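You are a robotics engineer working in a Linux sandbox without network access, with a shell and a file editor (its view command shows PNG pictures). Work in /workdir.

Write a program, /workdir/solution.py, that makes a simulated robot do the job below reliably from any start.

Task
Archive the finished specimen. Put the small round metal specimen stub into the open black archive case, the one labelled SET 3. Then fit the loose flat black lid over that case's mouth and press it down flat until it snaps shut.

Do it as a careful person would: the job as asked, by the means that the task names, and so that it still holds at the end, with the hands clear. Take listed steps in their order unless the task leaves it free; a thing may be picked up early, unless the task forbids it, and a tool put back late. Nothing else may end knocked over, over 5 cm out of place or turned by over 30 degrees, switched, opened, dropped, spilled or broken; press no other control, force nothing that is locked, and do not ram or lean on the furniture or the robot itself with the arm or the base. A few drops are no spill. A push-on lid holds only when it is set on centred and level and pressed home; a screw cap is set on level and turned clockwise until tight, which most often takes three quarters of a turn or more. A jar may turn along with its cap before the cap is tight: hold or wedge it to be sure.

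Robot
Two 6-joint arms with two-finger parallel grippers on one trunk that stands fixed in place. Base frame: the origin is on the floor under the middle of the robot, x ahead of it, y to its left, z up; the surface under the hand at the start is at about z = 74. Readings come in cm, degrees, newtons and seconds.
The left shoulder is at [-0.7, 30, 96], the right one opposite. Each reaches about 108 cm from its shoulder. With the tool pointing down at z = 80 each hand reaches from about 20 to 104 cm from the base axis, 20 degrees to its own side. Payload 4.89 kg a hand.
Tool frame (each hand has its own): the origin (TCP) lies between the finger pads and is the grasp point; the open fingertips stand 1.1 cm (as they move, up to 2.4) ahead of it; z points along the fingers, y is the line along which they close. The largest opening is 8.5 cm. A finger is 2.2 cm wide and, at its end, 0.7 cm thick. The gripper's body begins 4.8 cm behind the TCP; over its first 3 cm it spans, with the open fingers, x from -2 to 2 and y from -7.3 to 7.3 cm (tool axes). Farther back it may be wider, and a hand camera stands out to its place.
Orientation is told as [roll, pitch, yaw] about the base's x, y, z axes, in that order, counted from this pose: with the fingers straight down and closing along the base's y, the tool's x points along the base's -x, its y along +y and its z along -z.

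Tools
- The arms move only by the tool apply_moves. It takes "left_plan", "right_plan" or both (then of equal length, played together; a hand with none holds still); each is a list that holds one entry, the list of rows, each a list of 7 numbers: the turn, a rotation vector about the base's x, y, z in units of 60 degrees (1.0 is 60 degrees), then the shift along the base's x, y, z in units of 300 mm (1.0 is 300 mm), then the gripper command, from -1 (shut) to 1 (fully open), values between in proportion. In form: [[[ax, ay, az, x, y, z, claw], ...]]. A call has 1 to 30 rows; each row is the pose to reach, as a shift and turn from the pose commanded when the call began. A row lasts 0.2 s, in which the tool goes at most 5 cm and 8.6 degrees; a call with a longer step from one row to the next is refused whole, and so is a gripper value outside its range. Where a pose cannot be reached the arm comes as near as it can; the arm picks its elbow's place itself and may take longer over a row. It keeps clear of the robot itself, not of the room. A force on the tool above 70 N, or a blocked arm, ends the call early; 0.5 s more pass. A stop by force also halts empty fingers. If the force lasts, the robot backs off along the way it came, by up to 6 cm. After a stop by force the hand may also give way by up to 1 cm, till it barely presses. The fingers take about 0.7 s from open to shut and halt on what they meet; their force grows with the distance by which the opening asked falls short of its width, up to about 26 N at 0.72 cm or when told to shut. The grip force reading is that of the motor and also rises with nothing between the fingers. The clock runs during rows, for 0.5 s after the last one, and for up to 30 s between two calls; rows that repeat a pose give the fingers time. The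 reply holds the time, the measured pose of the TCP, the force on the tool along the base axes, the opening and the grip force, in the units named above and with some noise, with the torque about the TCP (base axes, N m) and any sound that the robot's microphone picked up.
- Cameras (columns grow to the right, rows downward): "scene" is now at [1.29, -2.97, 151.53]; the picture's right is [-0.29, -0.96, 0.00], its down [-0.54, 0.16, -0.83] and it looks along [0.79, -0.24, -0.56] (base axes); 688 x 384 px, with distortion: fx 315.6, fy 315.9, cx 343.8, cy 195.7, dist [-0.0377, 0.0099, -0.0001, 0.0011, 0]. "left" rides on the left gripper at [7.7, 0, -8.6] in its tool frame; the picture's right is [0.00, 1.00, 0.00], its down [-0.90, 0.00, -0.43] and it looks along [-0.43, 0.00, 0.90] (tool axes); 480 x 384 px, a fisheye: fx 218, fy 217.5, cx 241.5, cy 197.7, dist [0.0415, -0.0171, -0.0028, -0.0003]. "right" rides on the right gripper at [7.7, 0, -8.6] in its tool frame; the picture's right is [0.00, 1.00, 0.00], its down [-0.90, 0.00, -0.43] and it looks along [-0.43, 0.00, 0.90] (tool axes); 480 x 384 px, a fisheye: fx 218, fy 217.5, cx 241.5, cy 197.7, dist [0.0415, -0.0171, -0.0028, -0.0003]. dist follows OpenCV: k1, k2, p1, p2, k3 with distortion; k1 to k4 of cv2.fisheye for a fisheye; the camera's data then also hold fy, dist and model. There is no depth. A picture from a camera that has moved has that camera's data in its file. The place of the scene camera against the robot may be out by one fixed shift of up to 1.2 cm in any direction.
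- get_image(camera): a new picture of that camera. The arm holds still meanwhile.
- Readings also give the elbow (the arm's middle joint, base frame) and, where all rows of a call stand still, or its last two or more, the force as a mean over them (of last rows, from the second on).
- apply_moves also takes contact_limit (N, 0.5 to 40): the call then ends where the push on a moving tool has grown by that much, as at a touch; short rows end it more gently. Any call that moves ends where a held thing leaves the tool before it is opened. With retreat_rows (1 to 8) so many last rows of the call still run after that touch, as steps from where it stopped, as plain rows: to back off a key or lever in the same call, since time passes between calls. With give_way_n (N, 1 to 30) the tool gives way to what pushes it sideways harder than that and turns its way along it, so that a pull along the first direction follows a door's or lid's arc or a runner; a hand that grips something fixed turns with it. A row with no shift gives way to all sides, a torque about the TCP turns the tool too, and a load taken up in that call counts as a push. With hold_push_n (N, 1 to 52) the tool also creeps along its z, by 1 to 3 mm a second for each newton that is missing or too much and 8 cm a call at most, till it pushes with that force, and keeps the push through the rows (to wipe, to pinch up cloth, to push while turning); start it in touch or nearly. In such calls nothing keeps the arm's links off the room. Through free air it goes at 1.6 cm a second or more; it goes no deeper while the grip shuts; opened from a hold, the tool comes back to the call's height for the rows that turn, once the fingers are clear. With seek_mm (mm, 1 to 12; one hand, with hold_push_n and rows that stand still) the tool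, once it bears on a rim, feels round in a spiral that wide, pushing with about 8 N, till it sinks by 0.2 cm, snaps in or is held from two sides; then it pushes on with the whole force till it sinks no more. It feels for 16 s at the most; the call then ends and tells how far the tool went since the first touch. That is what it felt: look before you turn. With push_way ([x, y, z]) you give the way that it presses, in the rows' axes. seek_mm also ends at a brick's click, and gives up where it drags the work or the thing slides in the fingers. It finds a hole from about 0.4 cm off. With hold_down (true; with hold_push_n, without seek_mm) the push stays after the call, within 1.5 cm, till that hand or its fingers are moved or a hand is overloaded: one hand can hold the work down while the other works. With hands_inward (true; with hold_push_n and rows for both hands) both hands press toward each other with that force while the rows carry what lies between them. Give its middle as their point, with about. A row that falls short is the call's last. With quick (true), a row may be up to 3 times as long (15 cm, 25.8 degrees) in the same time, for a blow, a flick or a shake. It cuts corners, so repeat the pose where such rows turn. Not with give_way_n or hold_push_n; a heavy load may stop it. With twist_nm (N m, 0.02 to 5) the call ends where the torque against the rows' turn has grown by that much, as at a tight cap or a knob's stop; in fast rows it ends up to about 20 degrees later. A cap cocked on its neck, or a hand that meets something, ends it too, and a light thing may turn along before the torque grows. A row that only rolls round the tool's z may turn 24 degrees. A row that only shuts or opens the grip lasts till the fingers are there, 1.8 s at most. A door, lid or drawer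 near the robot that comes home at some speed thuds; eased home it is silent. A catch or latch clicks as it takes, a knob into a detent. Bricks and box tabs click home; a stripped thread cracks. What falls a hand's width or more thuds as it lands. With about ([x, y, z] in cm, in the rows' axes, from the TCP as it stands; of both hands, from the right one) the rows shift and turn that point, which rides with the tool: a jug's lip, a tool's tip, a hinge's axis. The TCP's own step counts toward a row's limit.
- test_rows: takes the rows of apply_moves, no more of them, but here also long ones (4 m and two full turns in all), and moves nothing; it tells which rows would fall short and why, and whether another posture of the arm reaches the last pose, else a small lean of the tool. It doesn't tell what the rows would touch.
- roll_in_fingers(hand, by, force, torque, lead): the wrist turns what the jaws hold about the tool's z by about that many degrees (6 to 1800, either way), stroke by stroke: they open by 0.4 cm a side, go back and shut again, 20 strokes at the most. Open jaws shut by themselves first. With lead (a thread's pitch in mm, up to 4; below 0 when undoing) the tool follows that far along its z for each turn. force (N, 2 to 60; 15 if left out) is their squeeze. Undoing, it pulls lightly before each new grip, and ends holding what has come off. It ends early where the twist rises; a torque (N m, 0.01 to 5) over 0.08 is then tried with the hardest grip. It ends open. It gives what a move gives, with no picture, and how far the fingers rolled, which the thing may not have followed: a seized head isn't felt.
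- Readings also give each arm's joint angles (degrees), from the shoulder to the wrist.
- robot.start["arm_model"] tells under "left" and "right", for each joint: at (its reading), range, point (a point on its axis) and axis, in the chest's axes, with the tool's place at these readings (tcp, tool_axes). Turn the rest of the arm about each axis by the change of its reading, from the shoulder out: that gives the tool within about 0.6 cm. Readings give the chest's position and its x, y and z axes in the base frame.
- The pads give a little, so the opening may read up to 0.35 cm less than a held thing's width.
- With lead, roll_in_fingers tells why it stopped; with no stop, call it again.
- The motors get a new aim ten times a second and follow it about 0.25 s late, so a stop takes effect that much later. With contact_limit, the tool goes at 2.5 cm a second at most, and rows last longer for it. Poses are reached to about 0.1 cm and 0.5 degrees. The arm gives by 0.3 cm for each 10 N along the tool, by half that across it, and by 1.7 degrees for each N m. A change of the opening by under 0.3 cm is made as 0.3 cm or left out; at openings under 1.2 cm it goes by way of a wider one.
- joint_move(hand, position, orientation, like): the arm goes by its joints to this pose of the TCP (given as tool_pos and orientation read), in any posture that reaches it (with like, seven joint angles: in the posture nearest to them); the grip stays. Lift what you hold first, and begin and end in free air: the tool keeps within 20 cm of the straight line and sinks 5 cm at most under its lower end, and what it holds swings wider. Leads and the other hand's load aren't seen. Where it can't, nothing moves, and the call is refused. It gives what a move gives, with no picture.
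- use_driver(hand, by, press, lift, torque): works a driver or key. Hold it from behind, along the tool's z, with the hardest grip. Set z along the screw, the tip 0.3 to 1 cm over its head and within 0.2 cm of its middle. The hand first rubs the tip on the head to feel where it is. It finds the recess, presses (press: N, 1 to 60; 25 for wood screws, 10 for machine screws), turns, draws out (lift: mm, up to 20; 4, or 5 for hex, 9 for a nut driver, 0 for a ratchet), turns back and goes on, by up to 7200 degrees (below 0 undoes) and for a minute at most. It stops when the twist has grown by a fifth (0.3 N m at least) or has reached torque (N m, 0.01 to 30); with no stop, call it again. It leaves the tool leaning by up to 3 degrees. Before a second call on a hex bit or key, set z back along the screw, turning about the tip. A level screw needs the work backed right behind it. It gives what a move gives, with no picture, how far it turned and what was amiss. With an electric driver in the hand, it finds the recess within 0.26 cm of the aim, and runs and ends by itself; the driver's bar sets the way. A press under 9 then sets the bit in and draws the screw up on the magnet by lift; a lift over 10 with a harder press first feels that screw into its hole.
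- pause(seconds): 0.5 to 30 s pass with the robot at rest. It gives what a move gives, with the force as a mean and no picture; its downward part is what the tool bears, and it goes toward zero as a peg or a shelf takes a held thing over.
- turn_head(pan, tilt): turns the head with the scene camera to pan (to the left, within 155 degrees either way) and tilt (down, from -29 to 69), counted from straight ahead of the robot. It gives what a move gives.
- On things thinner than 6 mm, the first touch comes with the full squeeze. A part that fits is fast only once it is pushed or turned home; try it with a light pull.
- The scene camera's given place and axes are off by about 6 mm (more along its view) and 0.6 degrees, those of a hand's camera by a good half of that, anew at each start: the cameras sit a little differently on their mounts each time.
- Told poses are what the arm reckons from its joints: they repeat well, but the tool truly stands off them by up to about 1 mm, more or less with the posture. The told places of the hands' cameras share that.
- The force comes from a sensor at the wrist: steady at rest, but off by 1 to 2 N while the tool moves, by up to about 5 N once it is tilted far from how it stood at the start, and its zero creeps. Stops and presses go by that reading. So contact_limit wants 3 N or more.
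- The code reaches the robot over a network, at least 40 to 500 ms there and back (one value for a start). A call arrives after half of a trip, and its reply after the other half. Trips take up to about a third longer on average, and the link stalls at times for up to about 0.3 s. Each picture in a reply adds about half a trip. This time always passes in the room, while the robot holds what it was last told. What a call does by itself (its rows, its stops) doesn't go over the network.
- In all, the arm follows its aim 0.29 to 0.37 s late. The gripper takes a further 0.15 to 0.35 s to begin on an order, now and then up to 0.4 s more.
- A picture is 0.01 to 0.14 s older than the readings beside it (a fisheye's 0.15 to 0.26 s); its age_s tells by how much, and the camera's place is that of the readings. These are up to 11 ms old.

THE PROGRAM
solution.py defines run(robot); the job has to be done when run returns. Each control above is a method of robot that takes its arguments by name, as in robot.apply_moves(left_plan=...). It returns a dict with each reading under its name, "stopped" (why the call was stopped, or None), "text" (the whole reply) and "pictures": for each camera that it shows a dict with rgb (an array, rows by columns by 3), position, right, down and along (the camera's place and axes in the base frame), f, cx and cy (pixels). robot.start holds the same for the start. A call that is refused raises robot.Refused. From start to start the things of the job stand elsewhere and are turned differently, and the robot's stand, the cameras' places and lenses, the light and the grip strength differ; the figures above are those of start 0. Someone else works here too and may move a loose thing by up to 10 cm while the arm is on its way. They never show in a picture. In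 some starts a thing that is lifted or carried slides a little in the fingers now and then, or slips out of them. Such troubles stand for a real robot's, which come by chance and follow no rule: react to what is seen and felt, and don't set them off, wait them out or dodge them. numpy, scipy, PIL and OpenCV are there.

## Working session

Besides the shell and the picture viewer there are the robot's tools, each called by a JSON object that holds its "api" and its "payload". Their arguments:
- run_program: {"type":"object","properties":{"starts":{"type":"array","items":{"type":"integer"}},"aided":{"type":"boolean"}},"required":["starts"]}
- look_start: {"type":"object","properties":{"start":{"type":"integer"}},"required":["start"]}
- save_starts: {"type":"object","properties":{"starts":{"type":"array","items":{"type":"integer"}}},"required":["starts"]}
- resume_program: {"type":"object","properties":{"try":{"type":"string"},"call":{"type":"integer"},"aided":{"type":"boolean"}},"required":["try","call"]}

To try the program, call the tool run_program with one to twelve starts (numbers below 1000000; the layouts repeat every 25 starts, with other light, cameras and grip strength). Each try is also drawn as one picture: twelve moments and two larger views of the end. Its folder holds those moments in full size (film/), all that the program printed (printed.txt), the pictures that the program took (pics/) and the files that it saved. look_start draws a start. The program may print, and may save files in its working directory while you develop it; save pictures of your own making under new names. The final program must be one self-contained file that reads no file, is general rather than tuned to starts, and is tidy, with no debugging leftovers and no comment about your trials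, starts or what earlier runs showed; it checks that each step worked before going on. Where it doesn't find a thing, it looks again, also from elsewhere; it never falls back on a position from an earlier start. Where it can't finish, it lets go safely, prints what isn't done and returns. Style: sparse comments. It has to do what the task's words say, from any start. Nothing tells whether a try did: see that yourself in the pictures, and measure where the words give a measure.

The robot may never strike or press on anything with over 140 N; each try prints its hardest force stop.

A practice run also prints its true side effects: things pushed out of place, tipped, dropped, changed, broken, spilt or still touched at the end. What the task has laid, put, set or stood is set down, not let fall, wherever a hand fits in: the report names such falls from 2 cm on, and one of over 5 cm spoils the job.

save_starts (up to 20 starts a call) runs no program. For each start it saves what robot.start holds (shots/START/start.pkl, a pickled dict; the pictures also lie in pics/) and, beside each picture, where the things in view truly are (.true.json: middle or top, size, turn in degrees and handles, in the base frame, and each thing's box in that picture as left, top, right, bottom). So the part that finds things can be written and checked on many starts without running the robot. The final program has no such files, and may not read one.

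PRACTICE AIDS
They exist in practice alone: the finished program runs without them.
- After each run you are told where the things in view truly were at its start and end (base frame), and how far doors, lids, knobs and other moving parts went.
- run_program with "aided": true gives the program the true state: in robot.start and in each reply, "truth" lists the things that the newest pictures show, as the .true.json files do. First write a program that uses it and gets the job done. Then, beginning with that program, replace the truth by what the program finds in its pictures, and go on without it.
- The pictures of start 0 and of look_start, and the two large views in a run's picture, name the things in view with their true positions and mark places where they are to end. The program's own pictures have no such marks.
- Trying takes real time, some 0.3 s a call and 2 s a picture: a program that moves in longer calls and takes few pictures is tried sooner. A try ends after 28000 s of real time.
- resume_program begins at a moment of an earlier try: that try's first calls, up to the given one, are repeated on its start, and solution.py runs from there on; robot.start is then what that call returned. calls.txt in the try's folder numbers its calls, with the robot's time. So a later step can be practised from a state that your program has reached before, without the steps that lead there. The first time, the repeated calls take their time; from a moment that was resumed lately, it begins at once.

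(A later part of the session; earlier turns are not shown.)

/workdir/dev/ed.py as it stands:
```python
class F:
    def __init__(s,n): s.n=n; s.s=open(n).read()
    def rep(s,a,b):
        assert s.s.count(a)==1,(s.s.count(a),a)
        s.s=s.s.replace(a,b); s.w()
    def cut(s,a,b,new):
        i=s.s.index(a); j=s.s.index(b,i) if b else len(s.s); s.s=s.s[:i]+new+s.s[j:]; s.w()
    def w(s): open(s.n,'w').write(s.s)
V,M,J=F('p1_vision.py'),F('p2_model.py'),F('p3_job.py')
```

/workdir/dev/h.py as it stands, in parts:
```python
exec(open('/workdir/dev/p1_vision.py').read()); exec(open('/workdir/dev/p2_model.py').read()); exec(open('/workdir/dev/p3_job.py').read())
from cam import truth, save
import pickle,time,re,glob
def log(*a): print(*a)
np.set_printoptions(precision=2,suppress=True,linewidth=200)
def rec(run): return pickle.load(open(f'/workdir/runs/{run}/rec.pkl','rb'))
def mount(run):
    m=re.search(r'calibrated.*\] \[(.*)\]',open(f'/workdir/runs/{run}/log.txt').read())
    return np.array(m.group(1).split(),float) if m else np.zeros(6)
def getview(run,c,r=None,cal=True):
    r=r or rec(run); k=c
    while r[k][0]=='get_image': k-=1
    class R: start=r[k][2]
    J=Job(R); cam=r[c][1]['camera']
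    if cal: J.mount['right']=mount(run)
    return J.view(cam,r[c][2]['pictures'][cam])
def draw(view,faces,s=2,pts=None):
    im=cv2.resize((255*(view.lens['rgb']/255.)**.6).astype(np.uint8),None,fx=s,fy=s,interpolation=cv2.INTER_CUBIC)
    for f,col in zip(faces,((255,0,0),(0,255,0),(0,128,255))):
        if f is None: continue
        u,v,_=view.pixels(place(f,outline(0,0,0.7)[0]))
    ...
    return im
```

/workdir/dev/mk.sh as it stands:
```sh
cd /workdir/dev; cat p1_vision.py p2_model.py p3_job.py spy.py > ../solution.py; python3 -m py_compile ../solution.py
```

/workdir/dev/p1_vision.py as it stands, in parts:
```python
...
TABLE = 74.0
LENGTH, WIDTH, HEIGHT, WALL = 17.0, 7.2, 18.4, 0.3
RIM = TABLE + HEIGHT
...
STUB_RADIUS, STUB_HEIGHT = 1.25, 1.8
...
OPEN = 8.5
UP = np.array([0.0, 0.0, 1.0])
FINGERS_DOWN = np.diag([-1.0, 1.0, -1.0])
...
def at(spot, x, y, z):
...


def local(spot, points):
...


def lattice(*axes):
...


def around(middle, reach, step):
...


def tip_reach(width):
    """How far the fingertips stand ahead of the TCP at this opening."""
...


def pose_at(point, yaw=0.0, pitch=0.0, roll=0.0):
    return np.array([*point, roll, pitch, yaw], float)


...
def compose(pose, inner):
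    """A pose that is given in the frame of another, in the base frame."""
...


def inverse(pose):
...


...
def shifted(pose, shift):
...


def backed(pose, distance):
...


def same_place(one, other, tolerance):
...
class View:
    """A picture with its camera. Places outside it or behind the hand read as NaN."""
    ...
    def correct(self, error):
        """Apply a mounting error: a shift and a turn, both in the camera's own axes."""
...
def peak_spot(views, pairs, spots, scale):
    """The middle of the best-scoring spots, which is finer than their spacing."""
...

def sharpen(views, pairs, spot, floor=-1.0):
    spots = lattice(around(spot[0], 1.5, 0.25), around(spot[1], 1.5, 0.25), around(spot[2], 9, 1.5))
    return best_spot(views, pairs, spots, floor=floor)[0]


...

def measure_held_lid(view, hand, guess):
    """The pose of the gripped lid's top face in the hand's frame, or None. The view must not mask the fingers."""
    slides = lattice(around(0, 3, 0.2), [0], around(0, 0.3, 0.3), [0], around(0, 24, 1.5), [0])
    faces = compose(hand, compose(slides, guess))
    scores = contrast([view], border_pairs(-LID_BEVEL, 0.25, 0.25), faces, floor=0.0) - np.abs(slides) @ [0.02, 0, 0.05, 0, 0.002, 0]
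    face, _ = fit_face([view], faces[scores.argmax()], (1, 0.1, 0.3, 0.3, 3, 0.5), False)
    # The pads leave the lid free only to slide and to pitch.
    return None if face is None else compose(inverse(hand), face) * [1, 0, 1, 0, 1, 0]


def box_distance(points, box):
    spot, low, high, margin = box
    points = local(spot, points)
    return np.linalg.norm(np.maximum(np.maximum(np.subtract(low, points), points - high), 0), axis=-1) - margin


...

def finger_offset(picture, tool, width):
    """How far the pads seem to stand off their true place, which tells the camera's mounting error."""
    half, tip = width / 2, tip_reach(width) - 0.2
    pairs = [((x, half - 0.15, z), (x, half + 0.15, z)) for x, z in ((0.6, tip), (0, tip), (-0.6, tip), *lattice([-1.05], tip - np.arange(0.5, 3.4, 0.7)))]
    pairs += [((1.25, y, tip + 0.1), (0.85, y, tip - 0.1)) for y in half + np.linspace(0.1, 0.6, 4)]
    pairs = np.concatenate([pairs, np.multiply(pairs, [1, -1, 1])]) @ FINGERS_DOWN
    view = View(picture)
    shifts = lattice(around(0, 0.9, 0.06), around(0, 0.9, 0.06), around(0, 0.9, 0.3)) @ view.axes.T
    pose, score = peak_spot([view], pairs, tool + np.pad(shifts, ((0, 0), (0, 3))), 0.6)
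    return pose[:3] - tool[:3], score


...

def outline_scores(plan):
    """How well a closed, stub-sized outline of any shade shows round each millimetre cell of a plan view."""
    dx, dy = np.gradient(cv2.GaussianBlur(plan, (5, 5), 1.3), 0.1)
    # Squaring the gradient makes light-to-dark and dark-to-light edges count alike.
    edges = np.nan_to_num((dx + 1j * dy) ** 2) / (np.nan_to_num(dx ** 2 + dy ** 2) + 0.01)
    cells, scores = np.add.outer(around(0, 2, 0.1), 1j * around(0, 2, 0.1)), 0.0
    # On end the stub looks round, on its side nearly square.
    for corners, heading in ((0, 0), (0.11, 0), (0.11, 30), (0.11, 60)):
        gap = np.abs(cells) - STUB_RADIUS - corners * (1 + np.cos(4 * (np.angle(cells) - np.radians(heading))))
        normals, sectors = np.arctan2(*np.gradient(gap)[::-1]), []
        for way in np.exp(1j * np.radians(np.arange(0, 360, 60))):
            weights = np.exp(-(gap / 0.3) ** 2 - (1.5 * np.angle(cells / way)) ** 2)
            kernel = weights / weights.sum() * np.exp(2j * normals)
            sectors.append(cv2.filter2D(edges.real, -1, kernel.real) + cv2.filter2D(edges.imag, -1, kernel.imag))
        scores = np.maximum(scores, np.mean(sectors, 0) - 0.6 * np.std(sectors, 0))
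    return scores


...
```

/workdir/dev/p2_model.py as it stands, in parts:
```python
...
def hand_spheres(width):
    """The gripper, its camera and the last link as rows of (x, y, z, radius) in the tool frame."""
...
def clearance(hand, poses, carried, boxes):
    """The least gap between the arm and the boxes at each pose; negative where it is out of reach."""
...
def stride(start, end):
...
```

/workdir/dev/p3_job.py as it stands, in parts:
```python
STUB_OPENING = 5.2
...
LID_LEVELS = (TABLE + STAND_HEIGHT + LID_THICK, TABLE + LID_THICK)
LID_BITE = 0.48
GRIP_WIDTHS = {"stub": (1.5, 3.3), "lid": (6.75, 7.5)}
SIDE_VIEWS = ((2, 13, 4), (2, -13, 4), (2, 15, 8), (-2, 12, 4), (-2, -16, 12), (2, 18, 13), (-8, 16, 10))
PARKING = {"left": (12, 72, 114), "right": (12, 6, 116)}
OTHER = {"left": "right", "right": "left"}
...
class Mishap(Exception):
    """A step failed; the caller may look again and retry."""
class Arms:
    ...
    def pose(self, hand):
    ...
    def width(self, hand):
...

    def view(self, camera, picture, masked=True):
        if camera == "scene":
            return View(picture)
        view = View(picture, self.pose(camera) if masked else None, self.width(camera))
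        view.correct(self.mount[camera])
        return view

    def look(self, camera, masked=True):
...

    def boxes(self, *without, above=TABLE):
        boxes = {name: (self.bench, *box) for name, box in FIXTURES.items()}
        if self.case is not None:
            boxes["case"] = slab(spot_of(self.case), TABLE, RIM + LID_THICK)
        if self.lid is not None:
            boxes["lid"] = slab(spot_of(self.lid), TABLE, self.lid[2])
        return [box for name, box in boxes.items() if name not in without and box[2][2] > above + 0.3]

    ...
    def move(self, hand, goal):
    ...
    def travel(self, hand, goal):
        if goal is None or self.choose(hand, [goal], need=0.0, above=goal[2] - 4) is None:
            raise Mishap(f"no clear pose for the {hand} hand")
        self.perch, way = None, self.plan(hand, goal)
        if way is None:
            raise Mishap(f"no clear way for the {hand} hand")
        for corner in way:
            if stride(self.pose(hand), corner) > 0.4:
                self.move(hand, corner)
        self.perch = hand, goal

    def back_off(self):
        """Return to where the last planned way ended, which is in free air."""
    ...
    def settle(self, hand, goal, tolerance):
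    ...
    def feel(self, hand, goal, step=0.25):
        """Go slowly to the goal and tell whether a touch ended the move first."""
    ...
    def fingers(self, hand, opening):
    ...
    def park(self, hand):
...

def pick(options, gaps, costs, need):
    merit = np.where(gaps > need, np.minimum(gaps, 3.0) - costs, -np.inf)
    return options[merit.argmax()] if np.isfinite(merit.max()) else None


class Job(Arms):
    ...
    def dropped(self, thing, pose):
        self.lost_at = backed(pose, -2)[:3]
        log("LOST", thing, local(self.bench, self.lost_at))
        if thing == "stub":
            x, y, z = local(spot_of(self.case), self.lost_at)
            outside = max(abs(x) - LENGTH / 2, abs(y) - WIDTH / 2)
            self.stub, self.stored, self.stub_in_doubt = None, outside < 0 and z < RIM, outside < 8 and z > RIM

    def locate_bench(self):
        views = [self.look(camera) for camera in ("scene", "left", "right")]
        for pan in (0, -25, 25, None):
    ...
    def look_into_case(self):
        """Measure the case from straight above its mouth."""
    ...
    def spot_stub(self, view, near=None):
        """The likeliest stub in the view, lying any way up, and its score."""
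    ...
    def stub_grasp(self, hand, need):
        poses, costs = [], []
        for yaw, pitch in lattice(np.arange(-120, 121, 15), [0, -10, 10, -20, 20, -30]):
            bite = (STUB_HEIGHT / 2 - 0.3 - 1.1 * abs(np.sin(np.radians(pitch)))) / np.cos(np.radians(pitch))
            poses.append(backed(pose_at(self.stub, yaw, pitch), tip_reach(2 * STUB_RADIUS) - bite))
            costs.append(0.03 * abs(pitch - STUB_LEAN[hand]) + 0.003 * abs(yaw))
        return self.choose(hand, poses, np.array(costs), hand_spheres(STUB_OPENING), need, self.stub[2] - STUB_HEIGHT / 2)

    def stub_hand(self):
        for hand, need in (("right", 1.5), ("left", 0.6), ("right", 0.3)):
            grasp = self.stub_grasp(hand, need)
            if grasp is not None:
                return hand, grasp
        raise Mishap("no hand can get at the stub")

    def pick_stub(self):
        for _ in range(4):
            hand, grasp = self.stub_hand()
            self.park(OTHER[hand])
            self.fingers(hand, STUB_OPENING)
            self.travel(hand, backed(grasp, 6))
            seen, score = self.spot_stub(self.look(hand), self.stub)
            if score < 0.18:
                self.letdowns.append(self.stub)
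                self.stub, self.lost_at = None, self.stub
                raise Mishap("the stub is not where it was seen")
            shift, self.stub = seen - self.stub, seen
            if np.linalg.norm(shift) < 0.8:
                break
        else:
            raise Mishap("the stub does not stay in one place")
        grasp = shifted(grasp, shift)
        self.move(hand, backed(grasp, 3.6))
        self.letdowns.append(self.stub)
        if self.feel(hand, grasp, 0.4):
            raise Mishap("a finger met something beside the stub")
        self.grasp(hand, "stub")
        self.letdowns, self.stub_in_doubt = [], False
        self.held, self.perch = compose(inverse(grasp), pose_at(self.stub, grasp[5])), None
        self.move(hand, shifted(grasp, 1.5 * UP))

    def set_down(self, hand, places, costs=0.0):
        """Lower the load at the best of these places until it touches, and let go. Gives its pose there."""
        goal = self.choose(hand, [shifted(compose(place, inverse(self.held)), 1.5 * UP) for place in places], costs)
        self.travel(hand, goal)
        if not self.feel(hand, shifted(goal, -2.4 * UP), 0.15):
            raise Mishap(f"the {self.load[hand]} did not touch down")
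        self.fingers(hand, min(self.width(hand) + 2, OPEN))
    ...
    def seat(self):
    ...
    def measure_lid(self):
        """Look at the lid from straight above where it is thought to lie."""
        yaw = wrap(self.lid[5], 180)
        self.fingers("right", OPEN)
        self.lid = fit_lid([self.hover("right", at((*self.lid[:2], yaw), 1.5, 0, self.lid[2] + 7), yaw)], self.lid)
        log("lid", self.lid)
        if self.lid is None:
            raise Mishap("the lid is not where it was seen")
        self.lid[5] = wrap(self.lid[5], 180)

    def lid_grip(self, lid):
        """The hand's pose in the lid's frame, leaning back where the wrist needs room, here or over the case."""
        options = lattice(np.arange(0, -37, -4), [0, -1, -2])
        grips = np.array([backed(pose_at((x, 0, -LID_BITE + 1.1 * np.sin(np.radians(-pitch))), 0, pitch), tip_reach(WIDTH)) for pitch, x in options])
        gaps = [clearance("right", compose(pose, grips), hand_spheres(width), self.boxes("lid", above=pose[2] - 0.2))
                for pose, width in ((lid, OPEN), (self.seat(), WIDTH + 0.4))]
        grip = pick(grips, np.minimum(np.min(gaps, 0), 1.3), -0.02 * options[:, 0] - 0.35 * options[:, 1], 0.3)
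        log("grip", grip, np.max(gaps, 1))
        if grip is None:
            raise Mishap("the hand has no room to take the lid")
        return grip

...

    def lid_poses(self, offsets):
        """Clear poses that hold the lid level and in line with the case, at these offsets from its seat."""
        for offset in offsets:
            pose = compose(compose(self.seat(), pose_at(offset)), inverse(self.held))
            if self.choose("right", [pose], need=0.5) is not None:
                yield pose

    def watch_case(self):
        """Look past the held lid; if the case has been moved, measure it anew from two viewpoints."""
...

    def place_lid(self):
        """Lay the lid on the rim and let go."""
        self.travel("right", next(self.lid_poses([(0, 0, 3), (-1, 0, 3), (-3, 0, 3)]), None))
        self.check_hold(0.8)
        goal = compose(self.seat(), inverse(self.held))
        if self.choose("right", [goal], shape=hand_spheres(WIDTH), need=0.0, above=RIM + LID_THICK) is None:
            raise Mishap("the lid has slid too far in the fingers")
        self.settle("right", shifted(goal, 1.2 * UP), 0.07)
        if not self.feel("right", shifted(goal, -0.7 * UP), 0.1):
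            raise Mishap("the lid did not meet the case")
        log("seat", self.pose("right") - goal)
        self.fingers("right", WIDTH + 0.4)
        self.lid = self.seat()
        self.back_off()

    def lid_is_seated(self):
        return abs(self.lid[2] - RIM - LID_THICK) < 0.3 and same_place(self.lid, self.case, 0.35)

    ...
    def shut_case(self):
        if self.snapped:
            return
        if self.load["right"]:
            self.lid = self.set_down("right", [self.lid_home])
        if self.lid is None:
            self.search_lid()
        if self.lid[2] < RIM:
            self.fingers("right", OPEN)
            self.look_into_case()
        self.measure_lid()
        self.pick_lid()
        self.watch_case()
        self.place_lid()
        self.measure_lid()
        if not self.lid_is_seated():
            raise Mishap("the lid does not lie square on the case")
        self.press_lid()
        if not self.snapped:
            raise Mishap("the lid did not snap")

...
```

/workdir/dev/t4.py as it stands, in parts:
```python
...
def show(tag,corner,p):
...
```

```bash
cd /workdir/dev; cp p1_vision.py p1_024.txt; cp p3_job.py p3_024.txt; python3 - <<'E'
from ed import *
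V.cut('def finger_offset(','def outline_scores(','''def mounting_error(picture, tool, width):
    """The shift of a hand's camera that puts the pads where they are seen; zero if they do not show well."""
    half, tip = width / 2, tip_reach(width) - 0.2
    edge = [(x, tip) for x in (-0.6, 0, 0.6)] + [(-1.12, z) for z in tip - np.arange(0.5, 3.4, 0.7)]
    pairs = [((x, half - 0.15, z), (x, half + 0.15, z)) for x, z in edge]
    pairs += [((1.18, y, tip + 0.1), (0.78, y, tip - 0.1)) for y in half + np.linspace(0.1, 0.6, 4)]
    pairs = np.concatenate([pairs, np.multiply(pairs, [1, -1, 1])]) @ FINGERS_DOWN
    view = View(picture)
    shifts = lattice(around(0, 0.9, 0.06), around(0, 0.9, 0.06), around(0, 0.9, 0.3)) @ view.axes.T
    seen, score = peak_spot([view], pairs, tool + np.pad(shifts, ((0, 0), (0, 3))), 0.6)
    return np.pad((tool - seen)[:3] @ view.axes, (0, 3)) * (score > 0.7)


def upright_stub(view, near):
    """The middle of the stub near this point, from the black disc on its top; None if that does not show."""
    pairs = [[(r * np.cos(a), r * np.sin(a), near[2] + 0.78) for r in (1.4, 1.0)] for a in np.radians(np.arange(0, 360, 15))]
    spot, score = peak_spot([view], pairs, lattice(around(near[0], 3, 0.1), around(near[1], 3, 0.1), [0]), 0.4)
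    return np.array([*spot[:2], near[2]]) if score > 0.65 else None


''')
V.cut('def measure_held_lid(','def box_distance(','')
V.rep('''def sharpen(views, pairs, spot, floor=-1.0):
    spots = lattice(around(spot[0], 1.5, 0.25), around(spot[1], 1.5, 0.25), around(spot[2], 9, 1.5))''','''def sharpen(views, pairs, spot, floor=-1.0):
    spots = lattice(around(spot[0], 1.75, 0.25), around(spot[1], 1.75, 0.25), around(spot[2], 9, 1.5))''')

J.rep('''LID_BITE = 0.48
''','''DEEP_BITES, SHALLOW_BITE, ASIDE = (2.8, 2.0, 1.2), 0.48, 2.4
''')
J.rep('SIDE_VIEWS = ((2, 13, 4), (2, -13, 4), (2, 15, 8), (-2, 12, 4),','SIDE_VIEWS = ((2, 13, 5), (2, -13, 5), (2, 15, 9), (-2, 12, 5),')
J.rep('''need=0.0, above=goal[2] - 4)''','need=0.0)')
J.cut('    def view(self, camera','    def boxes(','''    def look(self, camera):
        picture = self.robot.get_image(camera=camera)["pictures"][camera]
        if camera == "scene":
            return View(picture)
        view = View(picture, self.pose(camera), self.width(camera))
        view.correct(self.mount[camera])
        return view

''')
J.cut('''            bite = (STUB_HEIGHT / 2''','''            costs.append(0.03''','''            tip = at((*self.stub[:2], yaw), -0.018 * pitch, 0, surface + 0.12 + corner_drop(pitch))
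            poses.append(backed(pose_at(tip, yaw, pitch), tip_reach(2 * STUB_RADIUS)))
''')
J.rep('''        poses, costs = [], []
        for yaw, pitch in''','''        poses, costs, surface = [], [], self.stub[2] - STUB_HEIGHT / 2
        for yaw, pitch in''')
J.rep('need, self.stub[2] - STUB_HEIGHT / 2)','need, surface)')
V.rep('''def pose_at(''','''def corner_drop(lean):
    """How far a leaning fingertip's lower corner lies below its middle."""
    return 1.1 * abs(np.sin(np.radians(lean)))


def pose_at(''')
J.cut('''    def stub_hand(self):''','''        grasp = shifted(grasp, shift)''','''    def stub_hand(self):
        for hand, need in (("right", 1.5), ("left", 0.6), ("right", 0.3)):
            grasp = self.stub_grasp(hand, need)
            if grasp is not None:
                return hand, grasp
        self.forget_stub()
        raise Mishap("no hand can get at the stub")

    def forget_stub(self):
        self.letdowns.append(self.stub)
        self.stub, self.lost_at = None, self.stub

    def measure_stub(self, hand):
        view = self.look(hand)
        if not self.mount[hand].any():
            self.mount[hand] = mounting_error(view.lens, view.tool, view.width)
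            view.correct(self.mount[hand])
        seen = upright_stub(view, self.stub)
        log("ring", seen, self.mount[hand][:3])
        if seen is None:
            seen, score = self.spot_stub(view, self.stub)
            if score < 0.18:
                self.forget_stub()
                raise Mishap("the stub is not where it was seen")
        return seen

    def pick_stub(self):
        for _ in range(4):
            hand, grasp = self.stub_hand()
            self.park(OTHER[hand])
            self.fingers(hand, STUB_OPENING)
            self.travel(hand, backed(grasp, 6))
            seen = self.measure_stub(hand)
            shift, self.stub = seen - self.stub, seen
            if np.linalg.norm(shift) < 0.8:
                break
        else:
            raise Mishap("the stub does not stay in one place")
''')
J.rep('''        if self.feel(hand, grasp, 0.4):
''','''        if self.feel(hand, grasp, 0.4) and stride(self.pose(hand), grasp) > 0.5:
''')
J.cut('    def lid_grip(self, lid):','    def lid_poses(','''    def lid_grip(self, bites, targets):
        """The hand's pose in the lid's frame and the target to lay the lid at, chosen for room at both ends."""
        choices, gaps, costs = [], [], []
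        for bite in bites:
            options = lattice(np.arange(0, -37, -4), [0, -1, -2, -3])
            grips = np.array([grip_on_lid(x, pitch, bite) for pitch, x in options])
            here = clearance("right", compose(self.lid, grips), hand_spheres(OPEN), self.boxes("lid", above=self.lid[2] - bite + 0.3))
            for rank, target in enumerate(targets):
                there = clearance("right", compose(target, grips), hand_spheres(WIDTH + 0.4), self.boxes("lid", "case", above=target[2] - bite + 0.3))
                choices += [(grip, target) for grip in grips]
                gaps += list(np.minimum(np.minimum(here + 0.2, there), 1.3))
                costs += list(options @ [-0.02, -0.25] - 0.8 * bite + 0.04 * rank)
        choice = pick(choices, np.array(gaps), np.array(costs), 0.4)
        log("grip", choice, max(gaps))
        if choice is None:
            raise Mishap("the hand has no room to take the lid")
        return choice

    def take_lid(self, grip):
        grasp = compose(self.lid, grip)
        above = shifted(grasp, (2.3 - min(grip[2], 1.5)) * UP)
        self.travel("right", shifted(above, 1.5 * UP))
        self.settle("right", above, 0.15)
        lid, self.lid = self.lid, None
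        if self.feel("right", grasp) and stride(self.pose("right"), grasp) > 0.4:
            raise Mishap("a finger met something beside the lid")
        self.grasp("right", "lid")
        # The pads centre the lid and square it up.
        self.held, self.perch = compose(inverse(self.pose("right")), lid) * [1, 0, 1, 0, 1, 0], None

''')
J.cut('    def place_lid(self):','    def lid_is_seated(','''    def lay_lid(self, target, height):
        """Lower the lid onto the rim from this height and let go."""
        goal = compose(target, inverse(self.held))
        self.settle("right", shifted(goal, height * UP), 0.07)
        self.perch = "right", shifted(goal, (height + 2) * UP)
        if not self.feel("right", shifted(goal, -0.7 * UP), 0.1):
            raise Mishap("the lid did not meet the case")
        log("seat", self.pose("right") - goal)
        self.fingers("right", WIDTH + 0.4)
        self.lid = target
        self.back_off()

    def fetch_lid(self):
        """Carry the lid in a deep grip and lay it on the rim a little aside, with one finger in the mouth."""
        self.look_into_case()
        self.measure_lid()
        if self.lid_home is None:
            self.lid_home = self.lid
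        bites = [bite for bite in (*DEEP_BITES, SHALLOW_BITE) if self.lid[2] - bite > TABLE + 0.1]
        grip, target = self.lid_grip(bites, [compose(self.seat(), pose_at((x, y, 0))) for x in (0, -2, -4) for y in (ASIDE, -ASIDE)])
        offset, rise = compose(inverse(self.seat()), target), target[2] + 5 - self.lid[2]
        self.take_lid(grip)
        self.move("right", shifted(self.pose("right"), 3.5 * UP))
        self.travel("right", shifted(self.pose("right"), (rise - 3.5) * UP))
        self.watch_case()
        self.travel("right", next(self.lid_poses([offset[:3] + 4.5 * UP]), None))
        self.lay_lid(compose(self.seat(), offset), 3.0)

    def centre_lid(self):
        """Take the lid by the very fingertips, which stay above the rim, and shift it onto its seat."""
        self.take_lid(self.lid_grip([SHALLOW_BITE], [self.seat()])[0])
        self.move("right", shifted(self.pose("right"), 0.6 * UP))
        self.lay_lid(self.seat(), 0.6)

''')
J.cut('''        if self.lid[2] < RIM:
            self.fingers("right", OPEN)''','''        if not self.lid_is_seated():''','''        self.fingers("right", OPEN)
        if self.lid[2] < RIM:
            self.fetch_lid()
        self.measure_lid()
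        if not self.lid_is_seated():
            self.centre_lid()
            self.measure_lid()
''')
J.rep('''def pick(options''','''def grip_on_lid(x, lean, bite):
    """The hand's pose in the lid's frame, holding it at x with the fingertips this far below its top."""
    depth = bite - corner_drop(lean)
    return backed(pose_at((x - max(depth - 0.3, -0.6) * np.tan(np.radians(lean)), 0, -depth), 0, lean), tip_reach(WIDTH))


def pick(options''')
J.rep('''outside < 8 and z > RIM
''','''outside < 8 and z > RIM
        elif same_place(compose(pose, self.held), self.case, 4.0):
            self.lid = compose(pose, self.held) * [1, 1, 0, 0, 0, 1] + self.seat() * [0, 0, 1, 0, 0, 0]
''')
E
cat > t23.py <<'E'
from h import *
LAY=pickle.load(open('layouts.pkl','rb'))
class R: start={}
for k in range(25):
    b,c,s=LAY[k][:3] if not isinstance(LAY[k],dict) else (LAY[k]['bench'],LAY[k]['case'],LAY[k]['stub'])
    J=Job(R); J.bench=np.array(b,float); c=np.array(c,float)
    J.case=c if len(c)==6 else pose_at((*c[:2],RIM),c[-1]); J.lid=pose_at(at(J.bench,10,22,78.1),0)
    log=lambda *a:None
    g,t=J.lid_grip([*DEEP_BITES,SHALLOW_BITE],[compose(J.seat(), pose_at((x, y, 0))) for x in (0, -2, -4) for y in (ASIDE, -ASIDE)])
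    J.lid=t; g2,_=J.lid_grip([SHALLOW_BITE],[J.seat()])
    print(k,local(J.bench,J.case[:3])[:2],round(J.seat()[5]),g[[0,2,4]],compose(inverse(J.seat()),t)[:2],g2[[0,2,4]])
E
python3 t23.py
```

```text
grip (array([ 0.1 ,  0.  , -1.04,  0.  , -8.  ,  0.  ]), array([ 73. , -19.8,  93. ,   0. ,   0. ,   0. ])) 1.3
grip (array([ -0.35,   0.  ,   1.33,   0.  , -12.  ,   0.  ]), array([ 75. , -17.4,  93. ,   0. ,   0. ,   0. ])) 1.3
0 [31.   9.6] 0 [ 0.1  -1.04 -8.  ] [-2.  -2.4] [ -0.35   1.33 -12.  ]
grip (array([ 0.  ,  0.  , -1.18,  0.  ,  0.  ,  0.  ]), array([ 68.77, -28.27,  93.  ,   0.  ,   0.  ,  -6.  ])) 1.3
grip (array([-0.11,  0.  ,  1.21,  0.  , -4.  ,  0.  ]), array([ 73. , -26.3,  93. ,   0. ,   0. ,  -6. ])) 1.3
1 [29.   5.7] -6 [ 0.   -1.18  0.  ] [-4.  -2.4] [-0.11  1.21 -4.  ]
grip (array([ 0.  ,  0.  , -1.18,  0.  ,  0.  ,  0.  ]), array([ 77.42, -27.47,  93.  ,   0.  ,   0.  ,  -9.  ])) 1.3
grip (array([0.  , 0.  , 1.14, 0.  , 0.  , 0.  ]), array([ 77.8, -25.1,  93. ,   0. ,   0. ,  -9. ])) 1.3
2 [23.8  6.9] -9 [ 0.   -1.18  0.  ] [-0.  -2.4] [0.   1.14 0.  ]
grip (array([ 0.  ,  0.  , -1.18,  0.  ,  0.  ,  0.  ]), array([ 57.79, -24.89,  93.  ,   0.  ,   0.  ,  33.  ])) 1.3
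grip (array([0.  , 0.  , 1.14, 0.  , 0.  , 0.  ]), array([ 59.1, -26.9,  93. ,   0. ,   0. ,  33. ])) 1.3
3 [10.1  5.1] 33 [ 0.   -1.18  0.  ] [0.  2.4] [0.   1.14 0.  ]
grip (array([ 0.  ,  0.  , -1.18,  0.  ,  0.  ,  0.  ]), array([ 65.52, -19.61,  93.  ,   0.  ,   0.  ,  24.  ])) 1.3
grip (array([0.  , 0.  , 1.14, 0.  , 0.  , 0.  ]), array([ 66.5, -21.8,  93. ,   0. ,   0. ,  24. ])) 1.3
4 [22.5  5.2] 24 [ 0.   -1.18  0.  ] [-0.   2.4] [0.   1.14 0.  ]
grip (array([  0.15,   0.  ,  -0.99,   0.  , -12.  ,   0.  ]), array([ 78.67, -21.3 ,  93.  ,   0.  ,   0.  ,  -6.  ])) 1.3
grip (array([ -1.11,   0.  ,   1.48,   0.  , -32.  ,   0.  ]), array([ 82.4, -24.1,  93. ,   0. ,   0. ,  -6. ])) 1.3
5 [33.4  2.9] -6 [  0.15  -0.99 -12.  ] [-4.   2.4] [ -1.11   1.48 -32.  ]
grip (array([ 0.1 ,  0.  , -1.04,  0.  , -8.  ,  0.  ]), array([ 83. , -19.8,  93. ,   0. ,   0. ,   0. ])) 1.3
grip (array([ -0.35,   0.  ,   1.33,   0.  , -12.  ,   0.  ]), array([ 85. , -17.4,  93. ,   0. ,   0. ,   0. ])) 1.3
6 [31.   9.6] 0 [ 0.1  -1.04 -8.  ] [-2.  -2.4] [ -0.35   1.33 -12.  ]
grip (array([ 0.  ,  0.  , -1.18,  0.  ,  0.  ,  0.  ]), array([ 68.36, -24.9 ,  93.  ,   0.  ,   0.  , -29.  ])) 1.3
grip (array([0.  , 0.  , 1.14, 0.  , 0.  , 0.  ]), array([ 67.2, -27. ,  93. ,   0. ,   0. , -29. ])) 1.3
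7 [18.2  5. ] -29 [ 0.   -1.18  0.  ] [0.  2.4] [0.   1.14 0.  ]
grip (array([ 0.  ,  0.  , -1.18,  0.  ,  0.  ,  0.  ]), array([ 65.54, -31.54,  93.  ,   0.  ,   0.  ,  11.  ])) 1.3
grip (array([0.  , 0.  , 1.14, 0.  , 0.  , 0.  ]), array([ 66. , -33.9,  93. ,   0. ,   0. ,  11. ])) 1.3
8 [22.   3.1] 11 [ 0.   -1.18  0.  ] [-0.   2.4] [0.   1.14 0.  ]
grip (array([ 0.  ,  0.  , -1.18,  0.  ,  0.  ,  0.  ]), array([ 73.4 , -25.47,  93.  ,   0.  ,   0.  , -22.  ])) 1.3
grip (array([0.  , 0.  , 1.14, 0.  , 0.  , 0.  ]), array([ 72.5, -27.7,  93. ,   0. ,   0. , -22. ])) 1.3
9 [18.5  4.3] -22 [ 0.   -1.18  0.  ] [0.  2.4] [0.   1.14 0.  ]
grip (array([ 0.  ,  0.  , -1.18,  0.  ,  0.  ,  0.  ]), array([ 79.48, -32.2 ,  93.  ,   0.  ,   0.  ,  -2.  ])) 1.3
grip (array([-0.22,  0.  ,  1.28,  0.  , -8.  ,  0.  ]), array([ 79.4, -34.6,  93. ,   0. ,   0. ,  -2. ])) 1.3
10 [25.4  2.4] -2 [ 0.   -1.18  0.  ] [0.  2.4] [-0.22  1.28 -8.  ]
grip (array([ 0.1 ,  0.  , -1.04,  0.  , -8.  ,  0.  ]), array([ 78. , -19.8,  93. ,   0. ,   0. ,   0. ])) 1.3
grip (array([ -0.35,   0.  ,   1.33,   0.  , -12.  ,   0.  ]), array([ 80. , -17.4,  93. ,   0. ,   0. ,   0. ])) 1.3
11 [31.   9.6] 0 [ 0.1  -1.04 -8.  ] [-2.  -2.4] [ -0.35   1.33 -12.  ]
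grip (array([ 0.  ,  0.  , -1.18,  0.  ,  0.  ,  0.  ]), array([ 63.41, -29.31,  93.  ,   0.  ,   0.  ,  -5.  ])) 1.3
grip (array([0.  , 0.  , 1.14, 0.  , 0.  , 0.  ]), array([ 63.2, -31.7,  93. ,   0. ,   0. ,  -5. ])) 1.3
12 [14.2  5.3] -5 [ 0.   -1.18  0.  ] [0.  2.4] [0.   1.14 0.  ]
grip (array([ 0.  ,  0.  , -1.18,  0.  ,  0.  ,  0.  ]), array([ 54.66, -22.89,  93.  ,   0.  ,   0.  , -16.  ])) 1.3
grip (array([0.  , 0.  , 1.14, 0.  , 0.  , 0.  ]), array([ 54. , -25.2,  93. ,   0. ,   0. , -16. ])) 1.3
13 [10.   6.8] -16 [ 0.   -1.18  0.  ] [-0.   2.4] [0.   1.14 0.  ]
grip (array([ 0.  ,  0.  , -1.18,  0.  ,  0.  ,  0.  ]), array([ 79.09, -24.82,  93.  ,   0.  ,   0.  ,  -7.  ])) 1.3
grip (array([0.  , 0.  , 1.14, 0.  , 0.  , 0.  ]), array([ 78.8, -27.2,  93. ,   0. ,   0. ,  -7. ])) 1.3
14 [24.8  4.8] -7 [ 0.   -1.18  0.  ] [0.  2.4] [0.   1.14 0.  ]
grip (array([ 0.  ,  0.  , -1.18,  0.  ,  0.  ,  0.  ]), array([ 50.68, -30.14,  93.  ,   0.  ,   0.  ,  10.  ])) 1.3
grip (array([0.  , 0.  , 1.14, 0.  , 0.  , 0.  ]), array([ 51.1, -32.5,  93. ,   0. ,   0. ,  10. ])) 1.3
15 [7.1 4.5] 10 [ 0.   -1.18  0.  ] [0.  2.4] [0.   1.14 0.  ]
grip (array([ 0.  ,  0.  , -1.18,  0.  ,  0.  ,  0.  ]), array([ 55.55, -26.04,  93.  ,   0.  ,   0.  , -26.  ])) 0.9476742391248385
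grip (array([0.  , 0.  , 1.14, 0.  , 0.  , 0.  ]), array([ 54.5, -28.2,  93. ,   0. ,   0. , -26. ])) 1.3
16 [10.5  8.8] -26 [ 0.   -1.18  0.  ] [0.  2.4] [0.   1.14 0.  ]
grip (array([ 0.  ,  0.  , -1.18,  0.  ,  0.  ,  0.  ]), array([ 65.68, -26.9 ,  93.  ,   0.  ,   0.  ,   2.  ])) 1.3
grip (array([0.  , 0.  , 1.14, 0.  , 0.  , 0.  ]), array([ 65.6, -24.5,  93. ,   0. ,   0. ,   2. ])) 1.3
17 [21.6  7.5] 2 [ 0.   -1.18  0.  ] [ 0.  -2.4] [0.   1.14 0.  ]
grip (array([ 0.  ,  0.  , -1.18,  0.  ,  0.  ,  0.  ]), array([ 68.06, -19.3 ,  93.  ,   0.  ,   0.  , -29.  ])) 1.3
grip (array([0.  , 0.  , 1.14, 0.  , 0.  , 0.  ]), array([ 66.9, -21.4,  93. ,   0. ,   0. , -29. ])) 1.3
18 [17.9  5.6] -29 [ 0.   -1.18  0.  ] [0.  2.4] [0.   1.14 0.  ]
grip (array([ 0.  ,  0.  , -1.18,  0.  ,  0.  ,  0.  ]), array([ 56.26, -26.16,  93.  ,   0.  ,   0.  ,  13.  ])) 1.3
grip (array([0.  , 0.  , 1.14, 0.  , 0.  , 0.  ]), array([ 56.8, -28.5,  93. ,   0. ,   0. ,  13. ])) 1.3
19 [7.8 8.5] 13 [ 0.   -1.18  0.  ] [0.  2.4] [0.   1.14 0.  ]
grip (array([ 0.  ,  0.  , -1.18,  0.  ,  0.  ,  0.  ]), array([ 56.86, -17.86,  93.  ,   0.  ,   0.  ,  40.  ])) 1.3
grip (array([0.  , 0.  , 1.14, 0.  , 0.  , 0.  ]), array([ 58.4, -19.7,  93. ,   0. ,   0. ,  40. ])) 1.3
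20 [9.4 7.3] 40 [ 0.   -1.18  0.  ] [-0.   2.4] [0.   1.14 0.  ]
grip (array([ 0.  ,  0.  , -1.18,  0.  ,  0.  ,  0.  ]), array([ 63.39, -24.92,  93.  ,   0.  ,   0.  ,  -7.  ])) 1.3
grip (array([0.  , 0.  , 1.14, 0.  , 0.  , 0.  ]), array([ 63.1, -27.3,  93. ,   0. ,   0. ,  -7. ])) 1.3
21 [19.1  4.7] -7 [ 0.   -1.18  0.  ] [0.  2.4] [0.   1.14 0.  ]
grip (array([ 0.06,  0.  , -1.11,  0.  , -4.  ,  0.  ]), array([ 78. , -24.8,  93. ,   0. ,   0. ,   0. ])) 1.3
grip (array([-0.22,  0.  ,  1.28,  0.  , -8.  ,  0.  ]), array([ 80. , -22.4,  93. ,   0. ,   0. ,   0. ])) 1.3
22 [31.   9.6] 0 [ 0.06 -1.11 -4.  ] [-2.  -2.4] [-0.22  1.28 -8.  ]
grip (array([ 0.  ,  0.  , -1.18,  0.  ,  0.  ,  0.  ]), array([ 65.9, -20.1,  93. ,   0. ,   0. ,  73. ])) 1.3
grip (array([0.  , 0.  , 1.14, 0.  , 0.  , 0.  ]), array([ 68.2, -20.8,  93. ,   0. ,   0. ,  73. ])) 1.3
23 [14.2  6.2] 73 [ 0.   -1.18  0.  ] [-0.   2.4] [0.   1.14 0.  ]
grip (array([ 0.  ,  0.  , -1.18,  0.  ,  0.  ,  0.  ]), array([ 59.29, -21.39,  93.  ,   0.  ,   0.  ,  33.  ])) 1.3
grip (array([0.  , 0.  , 1.14, 0.  , 0.  , 0.  ]), array([ 60.6, -23.4,  93. ,   0. ,   0. ,  33. ])) 1.3
24 [11.6  8.6] 33 [ 0.   -1.18  0.  ] [-0.   2.4] [0.   1.14 0.  ]
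```

```bash
cd /workdir/dev; bash mk.sh
```

```text
(no output)
```

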